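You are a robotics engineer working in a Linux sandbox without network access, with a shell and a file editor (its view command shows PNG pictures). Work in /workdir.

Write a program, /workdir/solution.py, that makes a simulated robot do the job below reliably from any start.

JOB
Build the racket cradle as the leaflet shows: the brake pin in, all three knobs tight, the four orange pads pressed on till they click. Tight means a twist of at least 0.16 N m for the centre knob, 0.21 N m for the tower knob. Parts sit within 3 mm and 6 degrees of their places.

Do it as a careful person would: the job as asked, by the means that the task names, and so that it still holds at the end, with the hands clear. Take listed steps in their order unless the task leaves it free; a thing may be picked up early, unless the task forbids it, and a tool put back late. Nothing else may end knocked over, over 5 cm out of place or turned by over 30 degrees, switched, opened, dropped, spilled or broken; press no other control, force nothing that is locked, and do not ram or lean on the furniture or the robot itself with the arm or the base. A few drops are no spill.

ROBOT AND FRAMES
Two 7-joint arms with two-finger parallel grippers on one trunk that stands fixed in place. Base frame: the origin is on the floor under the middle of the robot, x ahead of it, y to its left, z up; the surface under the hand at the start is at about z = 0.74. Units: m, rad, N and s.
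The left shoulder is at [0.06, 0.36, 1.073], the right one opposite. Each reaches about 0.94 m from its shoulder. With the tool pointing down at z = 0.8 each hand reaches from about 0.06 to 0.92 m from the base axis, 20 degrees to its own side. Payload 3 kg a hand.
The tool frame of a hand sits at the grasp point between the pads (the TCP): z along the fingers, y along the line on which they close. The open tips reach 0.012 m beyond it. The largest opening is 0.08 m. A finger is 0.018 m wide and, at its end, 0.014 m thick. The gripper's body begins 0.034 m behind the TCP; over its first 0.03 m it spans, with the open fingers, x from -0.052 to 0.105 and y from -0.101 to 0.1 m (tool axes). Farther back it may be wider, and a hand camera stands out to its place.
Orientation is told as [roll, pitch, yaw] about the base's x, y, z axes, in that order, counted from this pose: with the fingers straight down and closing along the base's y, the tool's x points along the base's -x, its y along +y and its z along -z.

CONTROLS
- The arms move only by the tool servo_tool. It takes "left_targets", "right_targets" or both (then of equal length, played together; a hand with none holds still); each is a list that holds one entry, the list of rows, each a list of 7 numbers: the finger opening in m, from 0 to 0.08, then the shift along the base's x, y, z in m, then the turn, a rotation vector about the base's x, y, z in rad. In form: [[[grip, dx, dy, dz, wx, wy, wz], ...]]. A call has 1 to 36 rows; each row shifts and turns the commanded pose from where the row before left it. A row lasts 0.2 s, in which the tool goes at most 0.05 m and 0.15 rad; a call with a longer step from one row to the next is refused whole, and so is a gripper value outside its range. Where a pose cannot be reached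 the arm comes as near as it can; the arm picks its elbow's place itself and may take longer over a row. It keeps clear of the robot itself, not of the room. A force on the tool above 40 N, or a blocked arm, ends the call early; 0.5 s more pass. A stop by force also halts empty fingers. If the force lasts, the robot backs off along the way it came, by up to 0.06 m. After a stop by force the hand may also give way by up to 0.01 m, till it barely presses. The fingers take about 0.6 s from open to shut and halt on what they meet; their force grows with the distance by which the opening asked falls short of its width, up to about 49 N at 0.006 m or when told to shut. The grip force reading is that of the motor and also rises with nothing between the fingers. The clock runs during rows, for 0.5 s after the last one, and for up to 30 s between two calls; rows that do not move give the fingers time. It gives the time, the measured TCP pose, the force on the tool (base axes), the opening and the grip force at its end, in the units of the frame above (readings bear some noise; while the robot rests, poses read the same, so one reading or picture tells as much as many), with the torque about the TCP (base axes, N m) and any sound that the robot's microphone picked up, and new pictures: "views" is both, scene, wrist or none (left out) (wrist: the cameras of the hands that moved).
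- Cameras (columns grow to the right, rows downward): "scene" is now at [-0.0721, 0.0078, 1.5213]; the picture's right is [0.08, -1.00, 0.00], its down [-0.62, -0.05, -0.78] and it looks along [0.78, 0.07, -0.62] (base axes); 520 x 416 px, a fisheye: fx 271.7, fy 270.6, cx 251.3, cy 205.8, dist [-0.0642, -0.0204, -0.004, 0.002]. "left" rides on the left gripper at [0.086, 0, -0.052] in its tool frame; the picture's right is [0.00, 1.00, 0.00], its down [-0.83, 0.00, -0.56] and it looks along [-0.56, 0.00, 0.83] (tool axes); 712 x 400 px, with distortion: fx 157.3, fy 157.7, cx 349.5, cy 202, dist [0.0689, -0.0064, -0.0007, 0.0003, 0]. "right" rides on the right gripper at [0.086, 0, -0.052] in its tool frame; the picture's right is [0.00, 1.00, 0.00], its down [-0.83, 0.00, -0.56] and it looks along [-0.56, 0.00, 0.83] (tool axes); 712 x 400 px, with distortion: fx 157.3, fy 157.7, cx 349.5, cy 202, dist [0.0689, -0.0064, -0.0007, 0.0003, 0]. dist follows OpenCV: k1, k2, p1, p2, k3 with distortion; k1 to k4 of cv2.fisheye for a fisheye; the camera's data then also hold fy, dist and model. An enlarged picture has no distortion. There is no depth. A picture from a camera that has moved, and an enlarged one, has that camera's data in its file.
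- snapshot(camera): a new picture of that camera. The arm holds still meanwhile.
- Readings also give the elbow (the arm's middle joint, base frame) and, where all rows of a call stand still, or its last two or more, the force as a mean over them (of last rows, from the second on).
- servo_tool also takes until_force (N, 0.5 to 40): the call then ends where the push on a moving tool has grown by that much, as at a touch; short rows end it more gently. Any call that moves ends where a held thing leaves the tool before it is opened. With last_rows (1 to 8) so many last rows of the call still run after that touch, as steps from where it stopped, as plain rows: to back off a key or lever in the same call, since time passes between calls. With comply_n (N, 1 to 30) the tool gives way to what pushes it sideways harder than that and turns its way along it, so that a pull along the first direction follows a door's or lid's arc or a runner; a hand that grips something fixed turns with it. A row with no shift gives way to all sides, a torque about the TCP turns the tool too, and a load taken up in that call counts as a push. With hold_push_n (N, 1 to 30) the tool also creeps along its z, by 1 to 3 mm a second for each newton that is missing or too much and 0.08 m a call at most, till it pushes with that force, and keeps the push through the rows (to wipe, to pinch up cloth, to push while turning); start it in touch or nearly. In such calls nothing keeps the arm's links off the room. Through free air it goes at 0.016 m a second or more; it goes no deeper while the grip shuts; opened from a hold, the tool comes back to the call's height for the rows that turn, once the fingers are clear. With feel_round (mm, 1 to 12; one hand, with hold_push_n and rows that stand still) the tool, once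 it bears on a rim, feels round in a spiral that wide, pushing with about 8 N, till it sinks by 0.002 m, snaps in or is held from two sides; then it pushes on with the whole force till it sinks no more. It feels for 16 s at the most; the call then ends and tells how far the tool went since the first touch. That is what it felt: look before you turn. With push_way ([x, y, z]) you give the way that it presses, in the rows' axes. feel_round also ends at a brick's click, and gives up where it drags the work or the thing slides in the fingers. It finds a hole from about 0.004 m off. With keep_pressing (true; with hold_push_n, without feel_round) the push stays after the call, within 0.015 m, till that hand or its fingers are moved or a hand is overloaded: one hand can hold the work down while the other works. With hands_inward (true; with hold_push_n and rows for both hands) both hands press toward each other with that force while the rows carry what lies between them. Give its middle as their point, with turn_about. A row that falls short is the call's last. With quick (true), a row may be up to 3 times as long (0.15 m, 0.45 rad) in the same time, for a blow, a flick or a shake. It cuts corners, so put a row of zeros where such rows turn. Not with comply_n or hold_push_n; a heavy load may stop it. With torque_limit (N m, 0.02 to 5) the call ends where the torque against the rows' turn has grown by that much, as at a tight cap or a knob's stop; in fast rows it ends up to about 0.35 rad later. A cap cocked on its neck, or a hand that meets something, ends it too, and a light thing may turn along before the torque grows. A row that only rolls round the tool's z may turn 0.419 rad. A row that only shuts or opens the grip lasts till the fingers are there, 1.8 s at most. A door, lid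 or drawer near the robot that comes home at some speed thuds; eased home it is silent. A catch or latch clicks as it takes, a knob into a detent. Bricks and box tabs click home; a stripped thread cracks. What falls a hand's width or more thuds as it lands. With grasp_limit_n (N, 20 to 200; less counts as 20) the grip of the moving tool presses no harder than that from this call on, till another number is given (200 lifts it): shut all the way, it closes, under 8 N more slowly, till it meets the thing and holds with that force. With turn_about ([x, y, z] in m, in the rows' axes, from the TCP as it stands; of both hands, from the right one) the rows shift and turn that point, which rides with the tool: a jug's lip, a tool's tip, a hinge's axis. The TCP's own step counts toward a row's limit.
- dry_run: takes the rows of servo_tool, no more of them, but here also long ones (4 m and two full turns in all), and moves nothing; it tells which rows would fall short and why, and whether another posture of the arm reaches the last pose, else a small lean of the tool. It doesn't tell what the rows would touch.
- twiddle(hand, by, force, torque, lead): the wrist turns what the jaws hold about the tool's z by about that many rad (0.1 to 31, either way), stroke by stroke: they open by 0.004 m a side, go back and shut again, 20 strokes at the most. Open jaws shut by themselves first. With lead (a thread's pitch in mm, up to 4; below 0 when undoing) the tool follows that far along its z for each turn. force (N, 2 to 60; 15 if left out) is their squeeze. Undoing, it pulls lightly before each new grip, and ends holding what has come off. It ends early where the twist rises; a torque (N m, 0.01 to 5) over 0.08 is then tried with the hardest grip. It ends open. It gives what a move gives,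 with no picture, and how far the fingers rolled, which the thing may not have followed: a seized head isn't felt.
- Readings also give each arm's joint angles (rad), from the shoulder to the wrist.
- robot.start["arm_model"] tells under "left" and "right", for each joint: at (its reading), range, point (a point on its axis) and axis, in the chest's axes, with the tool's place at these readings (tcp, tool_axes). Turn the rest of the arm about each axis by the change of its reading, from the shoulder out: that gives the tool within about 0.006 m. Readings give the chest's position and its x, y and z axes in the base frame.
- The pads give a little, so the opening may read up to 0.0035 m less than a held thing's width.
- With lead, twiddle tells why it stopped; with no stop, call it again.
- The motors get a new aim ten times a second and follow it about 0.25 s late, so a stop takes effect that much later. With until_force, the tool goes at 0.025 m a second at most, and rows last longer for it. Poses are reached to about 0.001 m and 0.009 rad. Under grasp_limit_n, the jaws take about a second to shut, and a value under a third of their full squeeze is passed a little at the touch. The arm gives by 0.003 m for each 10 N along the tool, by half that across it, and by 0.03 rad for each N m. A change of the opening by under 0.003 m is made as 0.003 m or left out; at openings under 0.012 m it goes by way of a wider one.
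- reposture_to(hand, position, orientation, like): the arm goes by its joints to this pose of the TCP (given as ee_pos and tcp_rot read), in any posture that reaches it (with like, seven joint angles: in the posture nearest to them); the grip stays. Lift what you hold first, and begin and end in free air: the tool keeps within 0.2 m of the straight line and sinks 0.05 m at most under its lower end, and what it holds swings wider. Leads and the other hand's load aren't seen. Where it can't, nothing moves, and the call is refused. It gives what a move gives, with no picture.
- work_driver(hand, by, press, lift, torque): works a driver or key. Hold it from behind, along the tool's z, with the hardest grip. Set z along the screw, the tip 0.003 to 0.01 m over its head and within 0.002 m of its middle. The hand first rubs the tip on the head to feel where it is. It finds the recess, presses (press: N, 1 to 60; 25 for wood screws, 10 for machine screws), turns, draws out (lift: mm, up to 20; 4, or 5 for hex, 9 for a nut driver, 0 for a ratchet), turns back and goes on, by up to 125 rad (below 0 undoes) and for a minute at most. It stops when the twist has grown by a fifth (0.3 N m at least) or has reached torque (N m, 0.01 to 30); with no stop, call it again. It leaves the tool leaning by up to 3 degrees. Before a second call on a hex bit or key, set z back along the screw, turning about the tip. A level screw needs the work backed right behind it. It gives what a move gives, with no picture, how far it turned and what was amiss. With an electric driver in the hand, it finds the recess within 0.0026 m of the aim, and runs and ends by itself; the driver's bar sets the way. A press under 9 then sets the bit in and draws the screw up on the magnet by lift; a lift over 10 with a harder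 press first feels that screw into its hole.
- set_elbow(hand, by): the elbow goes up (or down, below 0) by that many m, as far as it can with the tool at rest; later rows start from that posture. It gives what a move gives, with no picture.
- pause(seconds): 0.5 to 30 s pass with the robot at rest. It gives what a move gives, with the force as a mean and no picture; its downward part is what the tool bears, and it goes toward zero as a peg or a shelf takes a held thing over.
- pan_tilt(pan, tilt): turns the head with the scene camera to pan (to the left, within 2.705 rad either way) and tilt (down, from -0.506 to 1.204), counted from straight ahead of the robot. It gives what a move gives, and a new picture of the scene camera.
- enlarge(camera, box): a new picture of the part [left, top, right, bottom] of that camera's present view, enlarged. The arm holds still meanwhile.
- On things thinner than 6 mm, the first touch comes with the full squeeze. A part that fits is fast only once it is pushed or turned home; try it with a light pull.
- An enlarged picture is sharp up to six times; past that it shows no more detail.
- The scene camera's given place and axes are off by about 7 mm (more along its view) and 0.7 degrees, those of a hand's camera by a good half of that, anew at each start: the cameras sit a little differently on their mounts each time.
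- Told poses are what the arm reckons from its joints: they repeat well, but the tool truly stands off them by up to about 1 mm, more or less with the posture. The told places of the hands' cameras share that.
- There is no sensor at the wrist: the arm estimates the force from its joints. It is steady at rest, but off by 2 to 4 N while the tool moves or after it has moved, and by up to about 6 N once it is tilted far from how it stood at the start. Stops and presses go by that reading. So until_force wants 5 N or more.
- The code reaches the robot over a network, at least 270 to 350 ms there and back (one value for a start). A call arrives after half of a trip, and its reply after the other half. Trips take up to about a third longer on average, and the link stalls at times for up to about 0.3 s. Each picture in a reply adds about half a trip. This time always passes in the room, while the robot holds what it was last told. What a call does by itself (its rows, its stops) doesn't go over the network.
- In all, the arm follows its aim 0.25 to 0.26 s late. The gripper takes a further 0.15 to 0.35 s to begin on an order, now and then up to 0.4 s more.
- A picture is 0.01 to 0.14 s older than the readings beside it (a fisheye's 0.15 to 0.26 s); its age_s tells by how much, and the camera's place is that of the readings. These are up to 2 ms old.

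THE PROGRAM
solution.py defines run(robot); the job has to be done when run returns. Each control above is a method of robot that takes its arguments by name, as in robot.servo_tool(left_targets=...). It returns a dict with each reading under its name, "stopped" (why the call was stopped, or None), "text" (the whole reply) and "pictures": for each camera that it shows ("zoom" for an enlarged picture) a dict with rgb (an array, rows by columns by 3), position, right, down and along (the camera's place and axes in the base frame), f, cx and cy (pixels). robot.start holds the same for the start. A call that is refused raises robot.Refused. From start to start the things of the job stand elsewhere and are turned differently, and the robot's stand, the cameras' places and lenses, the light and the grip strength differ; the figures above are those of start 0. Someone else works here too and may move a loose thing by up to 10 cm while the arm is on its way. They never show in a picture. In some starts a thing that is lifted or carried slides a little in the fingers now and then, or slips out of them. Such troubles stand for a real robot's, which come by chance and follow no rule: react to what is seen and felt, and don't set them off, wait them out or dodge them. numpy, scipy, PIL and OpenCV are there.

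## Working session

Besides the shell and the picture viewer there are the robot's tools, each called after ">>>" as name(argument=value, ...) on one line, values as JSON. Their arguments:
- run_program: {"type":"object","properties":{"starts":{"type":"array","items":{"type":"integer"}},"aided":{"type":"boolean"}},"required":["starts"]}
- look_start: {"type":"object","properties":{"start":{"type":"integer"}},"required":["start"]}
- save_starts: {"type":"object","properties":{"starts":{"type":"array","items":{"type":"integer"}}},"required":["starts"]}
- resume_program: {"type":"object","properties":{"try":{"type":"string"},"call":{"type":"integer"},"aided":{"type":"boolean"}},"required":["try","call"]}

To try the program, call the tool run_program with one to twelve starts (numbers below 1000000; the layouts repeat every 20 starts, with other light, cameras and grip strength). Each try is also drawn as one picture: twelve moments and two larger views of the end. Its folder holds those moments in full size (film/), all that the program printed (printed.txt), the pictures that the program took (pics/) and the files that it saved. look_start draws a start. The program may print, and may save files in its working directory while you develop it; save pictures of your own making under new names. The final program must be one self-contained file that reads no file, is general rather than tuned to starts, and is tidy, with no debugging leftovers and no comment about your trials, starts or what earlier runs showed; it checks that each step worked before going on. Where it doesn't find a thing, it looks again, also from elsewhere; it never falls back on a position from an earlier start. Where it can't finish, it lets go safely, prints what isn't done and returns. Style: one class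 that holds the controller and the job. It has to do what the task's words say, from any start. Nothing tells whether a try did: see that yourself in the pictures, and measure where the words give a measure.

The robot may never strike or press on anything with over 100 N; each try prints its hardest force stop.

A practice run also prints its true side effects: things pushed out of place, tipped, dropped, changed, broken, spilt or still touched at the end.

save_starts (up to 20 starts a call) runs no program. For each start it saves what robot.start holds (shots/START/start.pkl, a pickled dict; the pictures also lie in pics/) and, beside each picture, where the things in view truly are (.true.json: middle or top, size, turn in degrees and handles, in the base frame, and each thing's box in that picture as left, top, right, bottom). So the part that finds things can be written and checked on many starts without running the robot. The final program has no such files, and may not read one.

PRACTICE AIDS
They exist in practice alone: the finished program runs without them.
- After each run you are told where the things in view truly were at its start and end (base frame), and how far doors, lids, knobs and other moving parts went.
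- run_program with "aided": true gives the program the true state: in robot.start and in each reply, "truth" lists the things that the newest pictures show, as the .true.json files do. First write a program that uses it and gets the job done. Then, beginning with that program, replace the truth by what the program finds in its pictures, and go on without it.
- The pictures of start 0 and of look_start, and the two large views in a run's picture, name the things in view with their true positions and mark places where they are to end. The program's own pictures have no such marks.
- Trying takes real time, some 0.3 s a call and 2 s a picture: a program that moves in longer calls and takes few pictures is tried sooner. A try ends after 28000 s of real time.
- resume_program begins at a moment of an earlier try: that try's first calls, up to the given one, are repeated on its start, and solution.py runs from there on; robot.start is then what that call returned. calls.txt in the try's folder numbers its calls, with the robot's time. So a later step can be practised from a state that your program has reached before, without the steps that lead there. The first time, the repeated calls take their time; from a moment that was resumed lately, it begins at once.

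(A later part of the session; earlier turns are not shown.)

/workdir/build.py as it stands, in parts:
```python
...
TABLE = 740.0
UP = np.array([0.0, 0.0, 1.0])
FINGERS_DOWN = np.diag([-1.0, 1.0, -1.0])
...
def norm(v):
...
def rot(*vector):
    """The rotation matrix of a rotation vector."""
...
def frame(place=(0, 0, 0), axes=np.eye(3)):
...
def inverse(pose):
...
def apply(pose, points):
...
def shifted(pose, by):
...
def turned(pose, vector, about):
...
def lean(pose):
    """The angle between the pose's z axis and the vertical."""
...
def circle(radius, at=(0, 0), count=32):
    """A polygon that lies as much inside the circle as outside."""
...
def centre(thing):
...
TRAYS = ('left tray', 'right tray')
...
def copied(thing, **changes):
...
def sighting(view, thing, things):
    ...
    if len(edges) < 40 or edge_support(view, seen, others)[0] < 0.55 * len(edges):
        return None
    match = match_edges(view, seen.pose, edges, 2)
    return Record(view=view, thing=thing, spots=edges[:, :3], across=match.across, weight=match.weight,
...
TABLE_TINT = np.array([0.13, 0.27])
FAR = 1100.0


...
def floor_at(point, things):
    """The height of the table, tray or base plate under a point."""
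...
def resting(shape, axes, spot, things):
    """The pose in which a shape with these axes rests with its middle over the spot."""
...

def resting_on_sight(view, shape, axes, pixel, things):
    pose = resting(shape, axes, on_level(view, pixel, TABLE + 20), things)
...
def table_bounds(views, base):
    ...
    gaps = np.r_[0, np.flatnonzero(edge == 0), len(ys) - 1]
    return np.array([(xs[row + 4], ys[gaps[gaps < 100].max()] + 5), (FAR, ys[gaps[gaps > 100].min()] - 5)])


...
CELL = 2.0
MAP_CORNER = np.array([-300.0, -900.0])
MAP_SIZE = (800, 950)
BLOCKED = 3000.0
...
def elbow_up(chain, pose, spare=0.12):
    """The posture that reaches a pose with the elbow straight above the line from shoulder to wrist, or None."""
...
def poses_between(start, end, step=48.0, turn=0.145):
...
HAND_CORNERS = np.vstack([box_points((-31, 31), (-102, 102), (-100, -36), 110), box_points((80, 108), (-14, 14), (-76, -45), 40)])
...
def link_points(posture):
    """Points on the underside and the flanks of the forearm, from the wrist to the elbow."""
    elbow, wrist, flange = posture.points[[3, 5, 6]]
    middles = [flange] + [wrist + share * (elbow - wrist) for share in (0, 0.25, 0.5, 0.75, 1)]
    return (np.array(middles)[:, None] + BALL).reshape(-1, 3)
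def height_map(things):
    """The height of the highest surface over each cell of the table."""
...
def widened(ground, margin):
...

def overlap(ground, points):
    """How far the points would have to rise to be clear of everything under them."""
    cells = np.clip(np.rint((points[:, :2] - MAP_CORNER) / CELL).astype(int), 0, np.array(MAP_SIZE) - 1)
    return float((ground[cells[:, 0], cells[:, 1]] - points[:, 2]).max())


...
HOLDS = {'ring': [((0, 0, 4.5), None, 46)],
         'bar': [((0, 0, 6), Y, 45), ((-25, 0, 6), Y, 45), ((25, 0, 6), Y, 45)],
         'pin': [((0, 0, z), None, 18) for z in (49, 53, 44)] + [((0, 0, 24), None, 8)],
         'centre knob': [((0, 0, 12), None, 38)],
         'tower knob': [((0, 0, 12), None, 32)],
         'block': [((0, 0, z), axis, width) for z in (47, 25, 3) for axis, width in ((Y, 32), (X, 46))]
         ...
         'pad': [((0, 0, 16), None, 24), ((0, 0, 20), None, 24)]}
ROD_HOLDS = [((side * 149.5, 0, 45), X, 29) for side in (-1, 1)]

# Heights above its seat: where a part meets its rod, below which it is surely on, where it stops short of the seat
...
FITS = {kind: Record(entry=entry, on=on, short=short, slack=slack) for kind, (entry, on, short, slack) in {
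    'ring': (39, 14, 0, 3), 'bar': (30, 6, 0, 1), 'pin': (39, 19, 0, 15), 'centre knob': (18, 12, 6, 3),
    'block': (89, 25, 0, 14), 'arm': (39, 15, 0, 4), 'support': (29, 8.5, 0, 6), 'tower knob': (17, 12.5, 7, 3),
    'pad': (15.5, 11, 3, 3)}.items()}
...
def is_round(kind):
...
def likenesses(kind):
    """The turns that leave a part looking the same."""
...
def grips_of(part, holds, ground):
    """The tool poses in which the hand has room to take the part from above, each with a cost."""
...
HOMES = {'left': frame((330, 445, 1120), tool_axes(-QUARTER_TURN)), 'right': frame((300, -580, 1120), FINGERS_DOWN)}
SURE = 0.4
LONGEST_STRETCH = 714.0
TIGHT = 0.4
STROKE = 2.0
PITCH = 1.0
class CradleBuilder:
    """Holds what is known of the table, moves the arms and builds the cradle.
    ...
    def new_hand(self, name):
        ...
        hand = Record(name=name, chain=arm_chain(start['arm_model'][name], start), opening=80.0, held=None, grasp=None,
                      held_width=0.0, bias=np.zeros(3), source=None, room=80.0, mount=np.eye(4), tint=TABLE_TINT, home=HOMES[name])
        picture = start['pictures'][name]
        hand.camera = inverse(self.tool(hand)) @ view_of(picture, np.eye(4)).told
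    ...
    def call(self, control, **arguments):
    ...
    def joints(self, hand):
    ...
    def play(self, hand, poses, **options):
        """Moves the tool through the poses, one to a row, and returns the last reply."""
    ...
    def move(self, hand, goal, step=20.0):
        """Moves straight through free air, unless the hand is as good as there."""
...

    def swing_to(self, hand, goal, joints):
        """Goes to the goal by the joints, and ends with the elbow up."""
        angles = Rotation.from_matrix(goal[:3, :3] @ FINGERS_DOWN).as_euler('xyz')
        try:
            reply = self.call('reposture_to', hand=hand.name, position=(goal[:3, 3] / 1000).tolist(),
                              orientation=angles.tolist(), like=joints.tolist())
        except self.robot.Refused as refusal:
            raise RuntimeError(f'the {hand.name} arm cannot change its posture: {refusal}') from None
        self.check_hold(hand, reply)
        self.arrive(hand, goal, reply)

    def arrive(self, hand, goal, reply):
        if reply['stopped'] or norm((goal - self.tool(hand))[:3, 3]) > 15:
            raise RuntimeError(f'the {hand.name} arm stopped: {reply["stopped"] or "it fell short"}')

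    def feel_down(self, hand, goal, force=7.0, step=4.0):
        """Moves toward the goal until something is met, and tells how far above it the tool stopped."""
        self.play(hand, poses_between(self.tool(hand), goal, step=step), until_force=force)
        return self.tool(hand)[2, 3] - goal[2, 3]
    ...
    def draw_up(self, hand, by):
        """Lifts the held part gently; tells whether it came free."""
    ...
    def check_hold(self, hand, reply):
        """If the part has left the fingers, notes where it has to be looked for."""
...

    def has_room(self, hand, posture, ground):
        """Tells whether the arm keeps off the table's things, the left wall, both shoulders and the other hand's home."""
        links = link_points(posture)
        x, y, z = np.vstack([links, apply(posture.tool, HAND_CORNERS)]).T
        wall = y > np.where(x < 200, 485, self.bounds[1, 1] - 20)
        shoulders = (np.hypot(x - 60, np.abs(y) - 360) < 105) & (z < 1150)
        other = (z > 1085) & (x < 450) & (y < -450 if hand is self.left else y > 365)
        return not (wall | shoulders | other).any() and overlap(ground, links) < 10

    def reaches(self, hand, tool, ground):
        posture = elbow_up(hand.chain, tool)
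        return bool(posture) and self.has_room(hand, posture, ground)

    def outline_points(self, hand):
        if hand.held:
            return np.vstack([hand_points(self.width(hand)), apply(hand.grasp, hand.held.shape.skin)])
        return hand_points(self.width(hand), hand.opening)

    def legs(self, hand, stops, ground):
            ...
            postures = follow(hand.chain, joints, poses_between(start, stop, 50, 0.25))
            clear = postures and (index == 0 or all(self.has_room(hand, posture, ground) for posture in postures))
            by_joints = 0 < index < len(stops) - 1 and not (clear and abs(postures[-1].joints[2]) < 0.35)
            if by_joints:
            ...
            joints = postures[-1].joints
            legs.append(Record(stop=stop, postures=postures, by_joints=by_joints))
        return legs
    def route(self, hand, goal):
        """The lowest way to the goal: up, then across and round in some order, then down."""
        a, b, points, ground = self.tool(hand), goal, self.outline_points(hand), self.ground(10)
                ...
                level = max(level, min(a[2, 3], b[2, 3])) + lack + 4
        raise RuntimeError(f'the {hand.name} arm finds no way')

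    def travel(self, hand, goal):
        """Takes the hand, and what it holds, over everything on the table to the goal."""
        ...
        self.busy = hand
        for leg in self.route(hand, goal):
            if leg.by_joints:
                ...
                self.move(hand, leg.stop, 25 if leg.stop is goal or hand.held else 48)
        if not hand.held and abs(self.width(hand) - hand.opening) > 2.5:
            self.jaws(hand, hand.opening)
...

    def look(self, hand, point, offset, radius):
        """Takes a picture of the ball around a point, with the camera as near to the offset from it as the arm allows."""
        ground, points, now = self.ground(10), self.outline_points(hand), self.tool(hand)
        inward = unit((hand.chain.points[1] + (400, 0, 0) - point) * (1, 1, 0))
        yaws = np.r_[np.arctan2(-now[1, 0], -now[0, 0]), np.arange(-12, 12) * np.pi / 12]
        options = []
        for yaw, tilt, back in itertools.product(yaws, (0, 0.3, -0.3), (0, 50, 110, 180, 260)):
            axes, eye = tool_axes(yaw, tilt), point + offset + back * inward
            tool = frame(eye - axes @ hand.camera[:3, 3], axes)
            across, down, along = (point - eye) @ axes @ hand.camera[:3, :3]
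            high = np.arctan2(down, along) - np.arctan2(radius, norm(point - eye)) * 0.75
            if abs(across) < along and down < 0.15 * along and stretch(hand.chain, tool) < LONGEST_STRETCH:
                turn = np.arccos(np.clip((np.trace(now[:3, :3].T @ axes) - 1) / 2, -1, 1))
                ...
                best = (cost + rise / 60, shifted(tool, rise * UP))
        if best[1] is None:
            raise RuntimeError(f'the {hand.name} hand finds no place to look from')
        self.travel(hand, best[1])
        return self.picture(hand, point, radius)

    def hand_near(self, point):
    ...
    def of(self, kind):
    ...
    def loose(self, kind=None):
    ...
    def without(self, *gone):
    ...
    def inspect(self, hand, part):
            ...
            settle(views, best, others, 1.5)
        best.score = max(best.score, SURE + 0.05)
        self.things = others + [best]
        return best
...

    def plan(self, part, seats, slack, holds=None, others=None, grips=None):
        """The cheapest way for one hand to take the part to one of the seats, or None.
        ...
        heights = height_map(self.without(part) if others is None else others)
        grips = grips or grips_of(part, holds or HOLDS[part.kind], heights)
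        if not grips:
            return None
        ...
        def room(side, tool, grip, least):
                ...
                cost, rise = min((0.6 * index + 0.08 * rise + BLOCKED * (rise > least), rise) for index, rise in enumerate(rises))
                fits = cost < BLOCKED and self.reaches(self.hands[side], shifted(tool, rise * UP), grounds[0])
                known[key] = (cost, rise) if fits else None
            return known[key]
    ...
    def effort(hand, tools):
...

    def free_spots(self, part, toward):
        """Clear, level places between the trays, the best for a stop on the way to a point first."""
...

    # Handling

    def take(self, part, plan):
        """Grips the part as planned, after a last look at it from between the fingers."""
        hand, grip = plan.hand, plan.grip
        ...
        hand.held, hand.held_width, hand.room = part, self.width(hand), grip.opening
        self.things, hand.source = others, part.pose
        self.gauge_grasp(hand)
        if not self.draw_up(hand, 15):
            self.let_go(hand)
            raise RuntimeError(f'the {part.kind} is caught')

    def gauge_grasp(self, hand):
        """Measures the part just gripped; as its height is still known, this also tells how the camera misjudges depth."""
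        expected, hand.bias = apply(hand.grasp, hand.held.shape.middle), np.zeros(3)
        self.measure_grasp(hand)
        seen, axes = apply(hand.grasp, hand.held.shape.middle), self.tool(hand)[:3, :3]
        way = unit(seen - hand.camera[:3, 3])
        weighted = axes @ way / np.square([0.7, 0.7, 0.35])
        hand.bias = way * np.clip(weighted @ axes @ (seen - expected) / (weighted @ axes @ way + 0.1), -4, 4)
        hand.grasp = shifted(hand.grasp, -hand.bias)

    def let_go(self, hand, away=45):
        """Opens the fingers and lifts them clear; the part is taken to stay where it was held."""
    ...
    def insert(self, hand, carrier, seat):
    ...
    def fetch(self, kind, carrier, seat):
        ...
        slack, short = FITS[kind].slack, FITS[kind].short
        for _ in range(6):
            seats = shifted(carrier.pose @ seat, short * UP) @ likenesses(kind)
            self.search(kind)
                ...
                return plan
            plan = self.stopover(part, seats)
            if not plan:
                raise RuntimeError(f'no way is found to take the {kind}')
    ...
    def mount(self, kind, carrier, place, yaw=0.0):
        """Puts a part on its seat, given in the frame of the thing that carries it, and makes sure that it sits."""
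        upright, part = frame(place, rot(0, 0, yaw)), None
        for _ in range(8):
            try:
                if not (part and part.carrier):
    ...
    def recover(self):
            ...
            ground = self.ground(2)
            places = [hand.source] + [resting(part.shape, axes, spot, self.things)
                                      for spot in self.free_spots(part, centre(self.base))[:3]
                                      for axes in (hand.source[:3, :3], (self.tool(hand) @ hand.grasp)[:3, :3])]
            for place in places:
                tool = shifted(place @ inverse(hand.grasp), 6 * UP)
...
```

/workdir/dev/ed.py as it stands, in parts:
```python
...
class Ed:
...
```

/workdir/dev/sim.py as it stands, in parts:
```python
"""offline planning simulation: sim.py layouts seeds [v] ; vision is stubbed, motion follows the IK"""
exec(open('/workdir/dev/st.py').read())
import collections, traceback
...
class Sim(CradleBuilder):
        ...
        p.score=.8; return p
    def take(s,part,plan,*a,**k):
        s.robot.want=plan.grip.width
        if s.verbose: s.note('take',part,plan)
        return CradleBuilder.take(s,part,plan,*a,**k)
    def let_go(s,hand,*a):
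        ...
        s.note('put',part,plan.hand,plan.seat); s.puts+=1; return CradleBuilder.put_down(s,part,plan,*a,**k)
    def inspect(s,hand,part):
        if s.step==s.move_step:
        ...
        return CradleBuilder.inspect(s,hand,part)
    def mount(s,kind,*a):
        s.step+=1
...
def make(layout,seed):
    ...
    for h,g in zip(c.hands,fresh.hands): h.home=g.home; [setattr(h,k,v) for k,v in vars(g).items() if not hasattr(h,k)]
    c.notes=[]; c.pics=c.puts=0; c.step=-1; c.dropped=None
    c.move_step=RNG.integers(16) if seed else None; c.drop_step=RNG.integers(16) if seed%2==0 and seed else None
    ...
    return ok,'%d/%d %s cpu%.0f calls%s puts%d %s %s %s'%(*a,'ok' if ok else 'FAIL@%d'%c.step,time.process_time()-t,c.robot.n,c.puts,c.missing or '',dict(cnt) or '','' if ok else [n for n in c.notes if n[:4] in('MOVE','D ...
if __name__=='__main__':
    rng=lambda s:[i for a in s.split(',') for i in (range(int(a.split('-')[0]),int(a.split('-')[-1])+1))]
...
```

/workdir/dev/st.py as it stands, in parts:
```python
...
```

View /tmp/a.png

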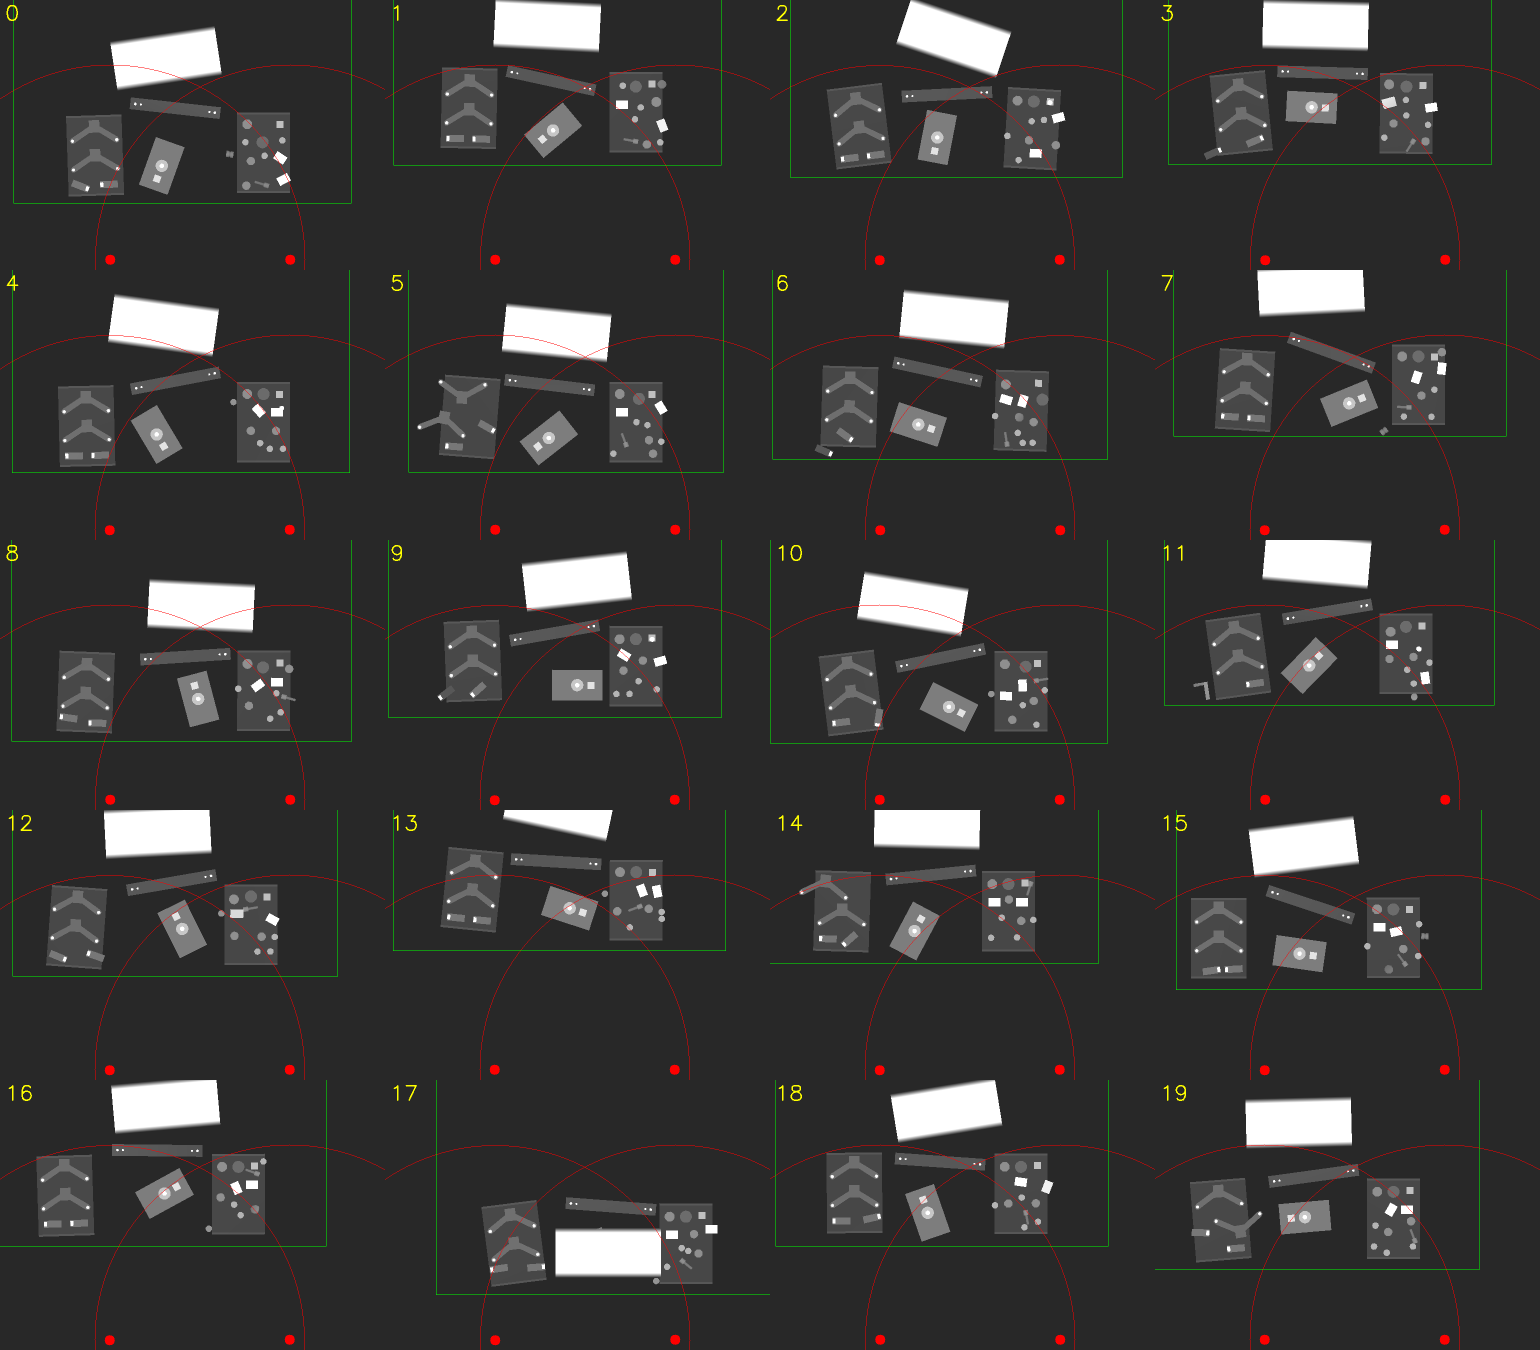

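View /workdir/start0/pics/000_scene.png

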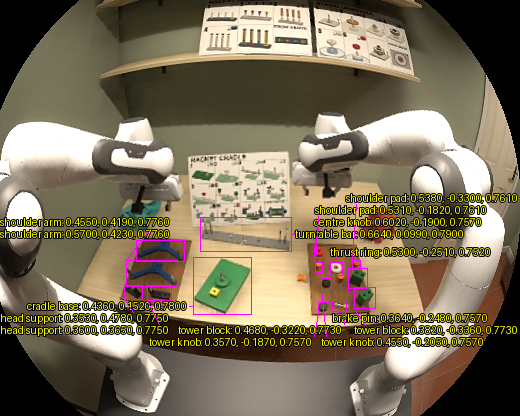

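```bash
cd /workdir; cp -r src src_v023; cat > /tmp/e1.py <<'E'
import sys; sys.path.insert(0,'/workdir/dev')
from ed import Ed
with Ed('e_reach') as e:
    e.rep('''    """Points on the underside and the flanks of the forearm, from the wrist to the elbow."""
    elbow, wrist, flange = posture.points[[3, 5, 6]]
    middles = [flange] + [wrist''','''    """Points on the underside and the flanks of the arm, from the wrist to the elbow."""
    upper_arm, elbow, wrist, flange = posture.points[[2, 3, 5, 6]]
    middles = [flange, upper_arm] + [wrist''')
    e.rep('''def overlap(ground, points):
    """How far the points would have to rise to be clear of everything under them."""
    cells = np.clip(np.rint((points[:, :2] - MAP_CORNER) / CELL).astype(int), 0, np.array(MAP_SIZE) - 1)
    return float((ground[cells[:, 0], cells[:, 1]] - points[:, 2]).max())
''','''def under(ground, points):
    cells = np.clip(np.rint((points[:, :2] - MAP_CORNER) / CELL).astype(int), 0, np.array(MAP_SIZE) - 1)
    return ground[cells[:, 0], cells[:, 1]]


def overlap(ground, points):
    """How far the points would have to rise to be clear of everything under them."""
    return float((under(ground, points) - points[:, 2]).max())


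def alike(one, other):
    """Tells whether two poses are turned much the same way, and stand about above one another."""
    return norm((one - other)[:2, 3]) < 30 and np.abs(one - other)[:3, :3].max() < 0.25
''')
    e.rep('''ROD_HOLDS = [((side * 149.5, 0, 45), X, 29) for side in (-1, 1)]
''','''# Further holds that only serve to move a part about on the table.
SPARE_HOLDS = {'arm': [((-66.4, side * 88.5, 28), None, 12) for side in (-1, 1)]}
ROD_HOLDS = [((side * 149.5, 0, 70), X, 29) for side in (-1, 1)]
''')
with Ed('d_finding') as e:
    e.rep('''    return np.array([(xs[row + 4], ys[gaps[gaps < 100].max()] + 5), (FAR, ys[gaps[gaps > 100].min()] - 5)])
''','''    right, left = ys[gaps[gaps < 100].max()] + 5, ys[gaps[gaps > 100].min()] - 5
    return np.array([(xs[row + 4], right), (FAR, np.clip(right + TABLE_WIDTH, left - 30, left + 120))])
''')
    e.rep('''FAR = 1100.0
''','''TABLE_WIDTH = 1330.0
FAR = 1100.0
''')
    e.rep('''def resting_on_sight(''','''def grounded(thing, things):
    """The thing's pose, put exactly on its floor if it is nearly there."""
    gap = min(corner[2] - floor_at(corner, things) for corner in apply(thing.pose, thing.shape.corners))
    return shifted(thing.pose, -gap * UP * (abs(gap) < 2.5))


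def resting_on_sight(''')
with Ed('f_job') as e:
    e.rep('''LONGEST_STRETCH = 714.0
''','''LONGEST_STRETCH = 714.0
LAMP = np.array([-488.0, -181.0])  # The lamp's pole, from the table's near left corner.
''')
    e.rep('''held_width=0.0, bias=np.zeros(3), source=None, room=80.0, mount=np.eye(4), tint=TABLE_TINT, home=HOMES[name])''',
          '''held_width=0.0, bias=np.zeros(3), source=None, room=80.0, mount=np.eye(4), tint=TABLE_TINT,
                      home=HOMES[name], barred=[])''')
    e.swap('    def swing_to(','    def feel_down(','''    def swing_to(self, hand, goal, joints):
        """Goes to the goal by the joints, and ends with the elbow up; tells whether the robot agreed to."""
        angles = Rotation.from_matrix(goal[:3, :3] @ FINGERS_DOWN).as_euler('xyz')
        try:
            reply = self.call('reposture_to', hand=hand.name, position=(goal[:3, 3] / 1000).tolist(),
                              orientation=angles.tolist(), like=joints.tolist())
        except self.robot.Refused:
            return False
        self.check_hold(hand, reply)
        self.arrive(hand, goal, reply)
        return True

    def arrive(self, hand, goal, reply):
        if reply['stopped'] or norm((goal - self.tool(hand))[:3, 3]) > 15:
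            hand.barred.append(goal)
            raise RuntimeError(f'the {hand.name} arm stopped: {reply["stopped"] or "it fell short"}')

''')
    e.swap('    def has_room(','    def outline_points(','''    def has_room(self, hand, posture, ground):
        """Tells whether the arm keeps off the table's things, the wall, the lamp, both shoulders and the other hand's home."""
        links = link_points(posture)
        points = np.vstack([links, apply(posture.tool, HAND_CORNERS)])
        (x, y, z), corner = points.T, self.bounds.diagonal()
        taken = (y > corner[1] - 20) | (norm(points[:, :2] - corner - LAMP) < 45)
        for other in self.hands:
            taken |= (norm((points - other.chain.points[1])[:, :2]) < (105 if other is hand else 160)) & (z < 1150)
        taken |= (z > 1085) & (x < 450) & (y < -450 if hand is self.left else y > 365)
        return not taken.any() and overlap(ground, links) < 10

    def reaches(self, hand, tool, ground):
        """Tells whether the arm has room for a pose, and has not already failed to get to one like it."""
        posture = not any(alike(tool, pose) for pose in hand.barred) and elbow_up(hand.chain, tool)
        return bool(posture) and self.has_room(hand, posture, ground)

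''')
    e.rep('''            clear = postures and (index == 0 or all(self.has_room(hand, posture, ground) for posture in postures))
''','''            clear = straight = postures and (index == 0 or all(self.has_room(hand, posture, ground) for posture in postures))
''')
    e.rep('''postures=postures, by_joints=by_joints))''','''postures=postures, by_joints=by_joints, straight=straight))''')
    e.rep('''        """The lowest way to the goal: up, then across and round in some order, then down."""''','''        """The lowest way to the goal, or None: up, then across and round in some order, then down."""''')
    e.rep('''        raise RuntimeError(f'the {hand.name} arm finds no way')
''','''        return None
''')
    e.swap('''        for leg in self.route(hand, goal):''','''        if not hand.held and abs(''','''        for leg in self.route(hand, goal) or [None]:
            if leg and leg.by_joints and self.swing_to(hand, leg.stop, leg.postures[-1].joints):
                continue
            if not (leg and leg.straight):
                hand.barred.append(goal)
                raise RuntimeError(f'the {hand.name} arm finds no way')
            self.move(hand, leg.stop, 25 if leg.stop is goal or hand.held else 48)
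''')
    e.rep('''    def look(self, hand, point, offset, radius):
        """Takes a picture of the ball around a point, with the camera as near to the offset from it as the arm allows."""
''','''    def look(self, hand, point, offset, radius):
        """Takes a picture of the ball around a point; with the other hand if this one is empty and can't get there."""
        for viewer in [hand] if hand.held else sorted(self.hands, key=lambda other: other is not hand):
            tool = self.viewpoint(viewer, point, offset, radius)
            if tool is not None:
                self.travel(viewer, tool)
                return self.picture(viewer, point, radius)
        raise RuntimeError(f'the {hand.name} hand finds no place to look from')

    def viewpoint(self, hand, point, offset, radius):
        """The tool's pose that brings its camera as near to the offset from a point as the arm allows, or None."""
''')
    e.rep('''        if best[1] is None:
            raise RuntimeError(f'the {hand.name} hand finds no place to look from')
        self.travel(hand, best[1])
        return self.picture(hand, point, radius)
''','''        return best[1]
''')
    e.rep('''        best.score = max(best.score, SURE + 0.05)
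''','''        best.pose, best.score = grounded(best, others), max(best.score, SURE + 0.05)
''')
    e.rep('''                fits = cost < BLOCKED and self.reaches(self.hands[side], shifted(tool, rise * UP), grounds[0])
''','''                fits = cost < BLOCKED and all(self.reaches(self.hands[side], shifted(tool, up * UP), grounds[0])
                                              for up in (rise, 70))
''')
    e.swap('    def free_spots(','    # Handling','''    def free_places(self, part, axes, shunned=None):
        """Poses with these axes in which the part lies level and clear, on a tray or between the two.

        Those come first that are near the part, within both arms' reach and out of the cradle's way.
        """
        others = self.without(part)
        heights = height_map(others)
        high, low = widened(heights, 12), -widened(-heights, 6)
        left, right = (centre(self.of(kind)[0]) for kind in TRAYS)
        spots = np.stack(np.meshgrid(np.arange(self.bounds[0, 0] + 50, 860, 20), np.arange(right[1] - 80, left[1] + 81, 20),
                                     TABLE), -1).reshape(-1, 3)
        x, y, _ = spots.T
        spots = spots[((x < left[0] + 150) | (y < left[1] - 150)) & ((x < right[0] + 150) | (y > right[1] + 150))]
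        reach = np.array([norm((spots - hand.chain.points[1])[:, :2]) for hand in self.hands])
        outside = (np.abs(apply(inverse(self.base.pose), spots)[:, :2]) - (260, 170)).max(1)
        costs = (norm(spots - centre(part)) + 3 * np.maximum(reach.max(0) - 740, 0) + 5 * np.maximum(340 - reach.min(0), 0)
                 + (1 if shunned is None else 6) * np.maximum(-outside, 0))
        footprint, chosen = (part.shape.skin - part.shape.middle) @ axes.T, []
        for spot in spots[np.argsort(costs)]:
            points = spot + footprint
            if (all(norm((spot - centre(other))[:2]) > 60 for other in chosen) and points[:, 0].min() > self.bounds[0, 0] + 30
                    and under(high, points).max() < min(under(low, points).min() + 1, TABLE + 10)
                    and (shunned is None or norm(spot - shunned) > 150 + part.shape.radius)):
                chosen.append(copied(part, pose=resting(part.shape, axes, spot, others)))
                if len(chosen) == 8:
                    break
        return [other.pose for other in chosen]

    def stopover(self, part, seats=None, shunned=None):
        """A plan that puts the part down on the table, or None.

        There it can be taken to one of the seats, or at least stands more upright; or it is away from a shunned point.
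        """
        shape, others = part.shape, self.without(part)
        grips = grips_of(part, HOLDS[part.kind] + SPARE_HOLDS.get(part.kind, []), height_map(others))
        roll = rot(0, 0, np.arctan2(*part.pose[2, :2]) if is_round(part.kind) and 0.25 < lean(part.pose) < 2.9 else 0)
        turns, found = likenesses(part.kind)[:, :3, :3], []
        rests = [(rest, period) for rest, period in shape.rests if part.kind != 'pin' or abs(rest[2, 2]) < 0.01]
        for rest, period in rests if self.plan(part, part.pose[None], 2, grips=grips) else []:
            ranks = [enumerate(self.free_places(part, rot(0, 0, yaw) @ rest, shunned))
                     for yaw in np.arange(0, max(period, 0.1), np.pi / 6)]
            for rank, place in sorted(itertools.chain(*ranks), key=lambda ranked: ranked[0]):
                there, plan = copied(part, pose=place), None
                for tips in ([(0, 0, 0)], 0.27 * np.r_[np.eye(3)[:2], -np.eye(3)[:2]]):
                    places = [resting(shape, place[:3, :3] @ rot(*tip) @ roll @ turn, centre(there), others)
                              for tip in tips for turn in turns]
                    plan = plan or self.plan(part, np.array(places), 2, grips=grips)
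                if plan and not alike(place, part.pose):
                    onward = seats is not None and self.plan(there, seats, FITS[part.kind].slack, others=others)
                    if onward or seats is None or lean(place) < lean(part.pose) - 0.8:
                        found.append((plan.cost + 0.1 * rank + (2 * onward.cost if onward else 8 * (seats is not None)), plan))
                if len(found) > 5:
                    break
            if found:
                return min(found, key=lambda option: option[0])[1]
        return None

    def hindrances(self, part):
        """The loose parts around one, first those that leave the hand least room to take it."""
        def grips_without(*gone):
            grips = grips_of(part, HOLDS[part.kind], height_map(self.without(part, *gone)))
            return sum(min(self.effort(hand, grip.tool) for hand in self.hands) < BLOCKED for grip in grips)

        near = [thing for thing in self.loose() if thing is not part and thing.kind != 'bar'
                and norm(centre(thing) - centre(part)) < thing.shape.radius + part.shape.radius + 110]
        gains = [grips_without(thing) - grips_without(*(other for other in near if other is not thing)) for thing in near]
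        return [near[index] for index in np.argsort(gains)[::-1] if gains[index] > min(gains) or len(near) < 3]

    def haul(self, bar, seats):
        """A plan that slides the bar by a pair of its rods to where it can be taken by its middle, or None."""
        others, found = self.without(bar), []
        ground = self.ground(8, height_map(others))
        grips = grips_of(bar, ROD_HOLDS, height_map(others))
        for x, y, turn in itertools.product(range(-15, -136, -20), (0, 25, -25, 50, -50), (0, 0.12, -0.12, 0.25, -0.25)):
            place = shifted(turned(bar.pose, turn * UP, centre(bar)), (x, y, 0))
            if all(overlap(ground, apply(pose, bar.shape.skin)) < 1 for pose in poses_between(bar.pose, place, 10, 0.05)):
                plan = self.plan(bar, place[None], 1, grips=grips)
                onward = plan and self.plan(copied(bar, pose=place), seats, FITS['bar'].slack, others=others)
                if onward:
                    found.append((0.5 * plan.cost + onward.cost + np.hypot(x, y) / 150 + abs(turn), plan))
        return min(found, key=lambda option: option[0])[1] if found else None

''')
    e.rep('''    def plan(self, part, seats, slack, holds=None, others=None, grips=None):''','''    def plan(self, part, seats, slack, others=None, grips=None):''')
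    e.rep('''        grips = grips or grips_of(part, holds or HOLDS[part.kind], heights)
''','''        grips = grips_of(part, HOLDS[part.kind], heights) if grips is None else grips
''')
    e.rep('''    def take(self, part, plan):
        """Grips the part as planned''','''    def grip(self, part, plan):
        """Grips the part as planned''')
    e.rep('''        self.things, hand.source = others, part.pose
        self.gauge_grasp(hand)
        if not self.draw_up(hand, 15):
            self.let_go(hand)
            raise RuntimeError(f'the {part.kind} is caught')
''','''        self.things, hand.source = others, part.pose

    def take(self, part, plan):
        self.grip(part, plan)
        self.gauge_grasp(plan.hand)
        if not self.draw_up(plan.hand, 15):
            self.let_go(plan.hand)
            raise RuntimeError(f'the {part.kind} is caught')

    def drag(self, part, plan):
        """Slides the part over the table to its planned place."""
        hand, motion = plan.hand, plan.seat @ inverse(part.pose)
        self.grip(part, plan)
        poses = poses_between(self.tool(hand), motion @ self.tool(hand), 4, 0.02)
        self.play(hand, [shifted(pose, UP) for pose in poses], until_force=20)
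        self.let_go(hand)
''')
    e.swap('''            plan = self.stopover(part, seats)
            if not plan:''','''    def mount(''','''            self.rearrange(part, seats)
        raise RuntimeError(f'the {kind} could not be brought to hand')

    def rearrange(self, part, seats):
        """Brings a part that can't go straight to its seat to a better place, or else puts a neighbour out of its way."""
        plan = self.stopover(part, seats)
        if plan:
            return self.put_down(part, plan)
        plan = part.kind == 'bar' and self.haul(part, seats)
        if plan:
            return self.drag(part, plan)
        for neighbour in self.hindrances(part):
            plan = self.stopover(neighbour, shunned=centre(part))
            if plan:
                neighbour = self.inspect(plan.hand, neighbour)
                plan = self.stopover(neighbour, shunned=centre(part))
                return plan and self.put_down(neighbour, plan)
        raise RuntimeError(f'no way is found to take the {part.kind}')

''')
    e.rep('''        for _ in range(6):
            seats = shifted''','''        for _ in range(8):
            seats = shifted''')
    e.rep('''        upright, part = frame(place, rot(0, 0, yaw)), None
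''','''        upright, part = frame(place, rot(0, 0, yaw)), None
        self.left.barred, self.right.barred = [], []
''')
    e.rep('''            places = [hand.source] + [resting(part.shape, axes, spot, self.things)
                                      for spot in self.free_spots(part, centre(self.base))[:3]
                                      for axes in (hand.source[:3, :3], (self.tool(hand) @ hand.grasp)[:3, :3])]
''','''            places = [hand.source] + [place for pose in (hand.source, self.tool(hand) @ hand.grasp)
                                      for place in self.free_places(part, pose[:3, :3])]
''')
with Ed('dev/sim.py') as e:
    e.rep('''    def take(s,part,plan,*a,**k):''','''    def grip(s,part,plan,*a,**k):''')
    e.rep('CradleBuilder.take(s,part,plan,*a,**k)','CradleBuilder.grip(s,part,plan,*a,**k)')
    e.rep('''    def inspect(s,hand,part):''','''    def drag(s,part,plan):
        s.note('drag',part,plan); s.puts+=100; return CradleBuilder.drag(s,part,plan)
    def inspect(s,hand,part):''')
    e.rep('''    c.notes=[];''','''    c.bounds[1,1]=np.clip(c.bounds[0,1]+1330,c.bounds[1,1]-30,c.bounds[1,1]+120)
    if layout==17 and c.of('leaflet')[0].pose[0,3]<500: c.of('leaflet')[0].pose=frame((700,-100,740))
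    c.notes=[];''')
E
python /tmp/e1.py && python dev/mk.py && time OMP_NUM_THREADS=1 OPENBLAS_NUM_THREADS=1 python dev/sim.py 0-19 0
```

```text
built 2136 lines {}
0/0 ok cpu13 calls[322, 32] puts1   
1/0 ok cpu12 calls[304, 36] puts0 ['pad']  
2/0 ok cpu12 calls[298, 32] puts0   
3/0 ok cpu18 calls[343, 35] puts2   
4/0 ok cpu12 calls[301, 26] puts0   
5/0 ok cpu13 calls[307, 30] puts0   
6/0 ok cpu12 calls[296, 33] puts0   
7/0 ok cpu12 calls[326, 24] puts0   
8/0 ok cpu12 calls[313, 21] puts0   
9/0 FAIL@15 cpu16 calls[346, 21] puts0  {'pad: no way is found to take the pad': 8, 'Stopped: the pad could not be put on': 1} []
10/0 ok cpu12 calls[307, 21] puts0   
11/0 FAIL@9 cpu144 calls[178, 17] puts0  {'support: no way is found to take the support': 8, 'Stopped: the support could not be put on': 1} []
12/0 ok cpu12 calls[312, 30] puts0   
13/0 FAIL@15 cpu22 calls[386, 57] puts104 ['pad', 'pad', 'pad', 'pad'] {'pad: no way is found to take the pad': 8, 'Stopped: the pad could not be put on': 1} []
14/0 FAIL@2 cpu6 calls[50, 6] puts0 ['pad'] {'pin: no way is found to take the pin': 8, 'Stopped: the pin could not be put on': 1} []
15/0 ok cpu12 calls[301, 34] puts0   
16/0 FAIL@2 cpu8 calls[59, 5] puts100  {'pin: no way is found to take the pin': 8, 'Stopped: the pin could not be put on': 1} []
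17/0 ok cpu13 calls[317, 32] puts0 ['pad']  
18/0 ok cpu13 calls[319, 33] puts1   
19/0 ok cpu13 calls[320, 26] puts1   
15 of 20
real	3m38.854s
user	5m59.542s
sys	0m30.788s
```

```bash
cd /workdir; cat > dev/dbg.py <<'E'
"""dbg.py layout seed : runs the sim till the first 'no way' and pickles the builder; draws the map"""
exec(open('/workdir/dev/sim.py').read().split("if __name__")[0])
class Halt(Exception): pass
def halt(layout,seed):
    c=make(layout,seed); old=Sim.rearrange
    def re(s,part,seats):
        try: return old(s,part,seats)
        except RuntimeError as e:
            if 'no way is' in str(e): c.part,c.seats=part,seats; raise Halt()
            raise
    Sim.rearrange=re
    try: c.build()
    except Halt: pass
    Sim.rearrange=old
    return c
def topview(c,at,half=200,sc=2):
    H=height_map(c.things); im=cv2.cvtColor(np.clip((H-740)*2.5+40,0,255).astype(np.uint8),cv2.COLOR_GRAY2BGR)
    i,j=((at[:2]-MAP_CORNER)/CELL).astype(int); cv2.circle(im,(int(j),int(i)),1,(0,0,255),-1); h=int(half/CELL)
    return cv2.resize(np.ascontiguousarray(im[i-h:i+h,j-h:j+h][::-1,::-1]),None,fx=sc,fy=sc,interpolation=cv2.INTER_NEAREST)
def explain(c):
    p=c.part; print(short(p),'seat',short(c.seats[0]))
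    G=grips_of(p,HOLDS[p.kind],height_map(c.without(p))); g=c.ground(5,height_map(c.without(p)))
    print(' grips',len(G),'in reach',[sum(c.effort(h,x.tool)<BLOCKED for x in G) for h in c.hands],'room',[sum(c.effort(h,x.tool)<BLOCKED and c.reaches(h,x.tool,g) for x in G) for h in c.hands])
    print(' hindrances',[short(t) for t in c.hindrances(p)])
if __name__=='__main__':
    ims=[]
    for a in sys.argv[1:]:
        c=halt(*map(int,a.split('/')))
        if not hasattr(c,'part'): print(a,'no halt'); continue
        print(a,c.notes[-3:]); explain(c); ims.append(topview(c,centre(c.part)))
        pickle.dump((c.things,c.things.index(c.part) if 0 else [t is c.part for t in c.things].index(True),c.seats),open('/tmp/halt_%s.pkl'%a.replace('/','_'),'wb'))
    ims+=[ims[0]*0]*(-len(ims)%3 if len(ims)>3 else 0)
    cv2.imwrite('/tmp/a.png',np.vstack([np.hstack(ims[i:i+3]) for i in range(0,len(ims),3)]))
E
export OMP_NUM_THREADS=1 OPENBLAS_NUM_THREADS=1; python dev/dbg.py 9/0 11/0 13/0 14/0 16/0
```

```text
9/0 []
pad(483.6 -126.2 748.1 | yaw -8.6 lean 0.3) s0.80 seat (606.0 -64.1 894.6 | yaw -90.5 lean 0.0)
 grips 0 in reach [0, 0] room [0, 0]
 hindrances []
11/0 []
support(477.3 582.2 754.1 | yaw -171.2 lean 93.2) s0.80 seat (711.6 70.8 861.0 | yaw -44.2 lean 0.0)
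 grips 35 in reach [np.int64(35), np.int64(0)] room [27, np.int64(0)]
 hindrances []
13/0 ['drag bar(891.8 113.6 741.8 | yaw 86.8 lean 0.6) s0.80 plan[left c1.90 take(900.4 263.5 810.4 | yaw -3.2 slant 22.9) w29 o43 early0.0 seat(836.8 138.6 741.8 | yaw 93.7 lean 0.6)]', 'put pin(697.1 -174.9 757.0 | yaw 20.7 lean 89.9) s0.80 right (662.6 -171.5 757.0 | yaw 60.0 lean 90.0)', 'put tower knob(695.0 -129.8 748.0 | yaw -2.0 lean 0.2) s0.80 right (584.9 54.3 742.6 | yaw -149.1 lean 15.5)']
pad(764.8 -80.6 740.0 | yaw -21.9 lean 0.1) s0.80 seat (651.0 176.6 894.6 | yaw 72.0 lean 0.0)
 grips 0 in reach [0, 0] room [0, 0]
 hindrances []
14/0 []
pin(758.7 -229.4 757.3 | yaw 73.4 lean 90.3) s0.80 seat (663.4 194.9 762.0 | yaw -28.1 lean 0.0)
 grips 0 in reach [0, 0] room [0, 0]
 hindrances []
16/0 ['drag bar(817.1 170.2 740.6 | yaw 89.2 lean 0.2) s0.80 plan[left c0.50 take(819.3 319.4 811.2 | yaw -0.8 slant 0.2) w29 o43 early0.0 seat(782.1 195.2 740.6 | yaw 89.2 lean 0.2)]']
pin(739.5 -183.5 757.1 | yaw -19.3 lean 90.1) s0.80 seat (671.7 92.8 762.0 | yaw -61.2 lean 0.0)
 grips 0 in reach [0, 0] room [0, 0]
 hindrances []
```

View /tmp/a.png

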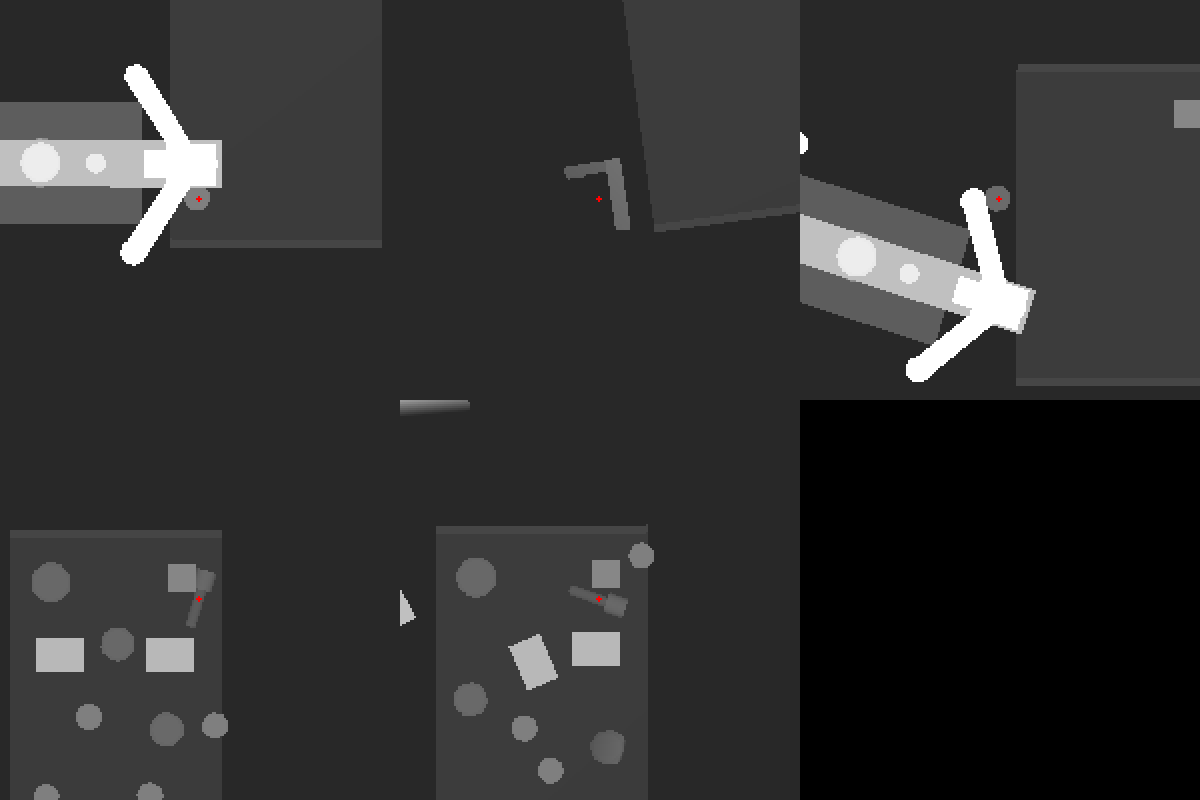

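```bash
cd /workdir; for r in runs/021* runs/023_*; do echo $r $(grep -c "=== STEP" $r/log.txt); grep -h "trying again\|Stopped" $r/printed.txt | sort | uniq -c | cut -c1-150; done; grep -n -B3 -A3 "! RuntimeError the .* slipped" runs/023_*/log.txt | grep -v "! Runtime" | cut -c1-230 | head -50
```

```text
runs/021_start1 5
      1 Stopped: the pad could not be put on. Not done: pad, pad.
      5 pad: the fingers met something above the pad; trying again
      3 pad: the fingers missed the pad; trying again
      3 pad: the left arm stopped: stopped in row 1 (left hand): the force on the tool passed its limit at 40 N (the readings are from after the stop)
      1 pad: the pad has moved; trying again
      1 pad: the pad has slid too far in the fingers; trying again
      1 pad: the pad is not on its seat; trying again
      1 tower knob: no way is found to take the tower knob; trying again
      2 tower knob: the tower knob slipped out of the fingers; trying again
runs/023_start0 16
      1 support: the left arm finds no way; trying again
runs/023_start2 16
runs/023_start3 11
      1 Stopped: the tower knob could not be put on. Not done: tower knob, tower knob, pad, pad, pad, pad.
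      7 tower knob: the tower knob does not go on; trying again
      1 tower knob: the tower knob is not on its seat; trying again
runs/023_start4 3
      1 Stopped: the pin could not be put on. Not done: pin, centre knob, block, block, arm, arm, support, support, tower knob, tower knob, pad, pad, 
      6 pin: the left hand finds no place to look from; trying again
      1 pin: the pin is not on its seat; trying again
      1 pin: the pin is not where it was; trying again
runs/023_start5 11
      1 Stopped: the tower knob could not be put on. Not done: tower knob, tower knob, pad, pad, pad, pad.
      6 arm: no way is found to take the arm; trying again
      1 arm: the arm could not be brought to hand; trying again
      4 arm: the left arm finds no way; trying again
      1 centre knob: the centre knob has moved; trying again
      1 ring: the ring slipped out of the fingers; trying again
      8 tower knob: the right arm cannot change its posture: it found no way there; nothing moved; trying again
runs/023_start6 8
      1 Stopped: the arm could not be put on. Not done: arm, support, support, tower knob, tower knob, pad, pad, pad, pad.
      8 arm: no way is found to take the arm; trying again
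      1 arm: the arm has moved; trying again
runs/023_start7 16
runs/023_start8 16
runs/023_start5/log.txt-108-    > aim_at right base(426.9 143.7 740.0 | yaw 128.0 lean 0.0) s0.76 [426.9, 143.7, 819.0] (426.7 143.9 856.9 | yaw 82.8 slant 0.4)
runs/023_start5/log.txt-109-      #44 t80 servo_t r 3  (583.1 -217.0 839.0 | yaw 89.7 slant 0.4) w14.6 F[0, 0, 0] Tz-0.02 q3 -0.14 ey-294 stopped in row 3 (right hand): the held thing left the tool 
runs/023_start5/log.txt-110-      #45 t82 servo_t r 1  (582.9 -216.9 839.4 | yaw 89.8 slant 0.4) w59.6 F[0, -1, 0] Tz0.05 q3 -0.14 ey-294  
runs/023_start5/log.txt-113-  > recover
runs/023_start5/log.txt-114-  > fetch ring base(426.9 143.7 740.0 | yaw 128.0 lean 0.0) s0.76 (0.0 0.0 40.0 | yaw 0.0 lean 0.0)
runs/023_start5/log.txt-115-    > search ring
```

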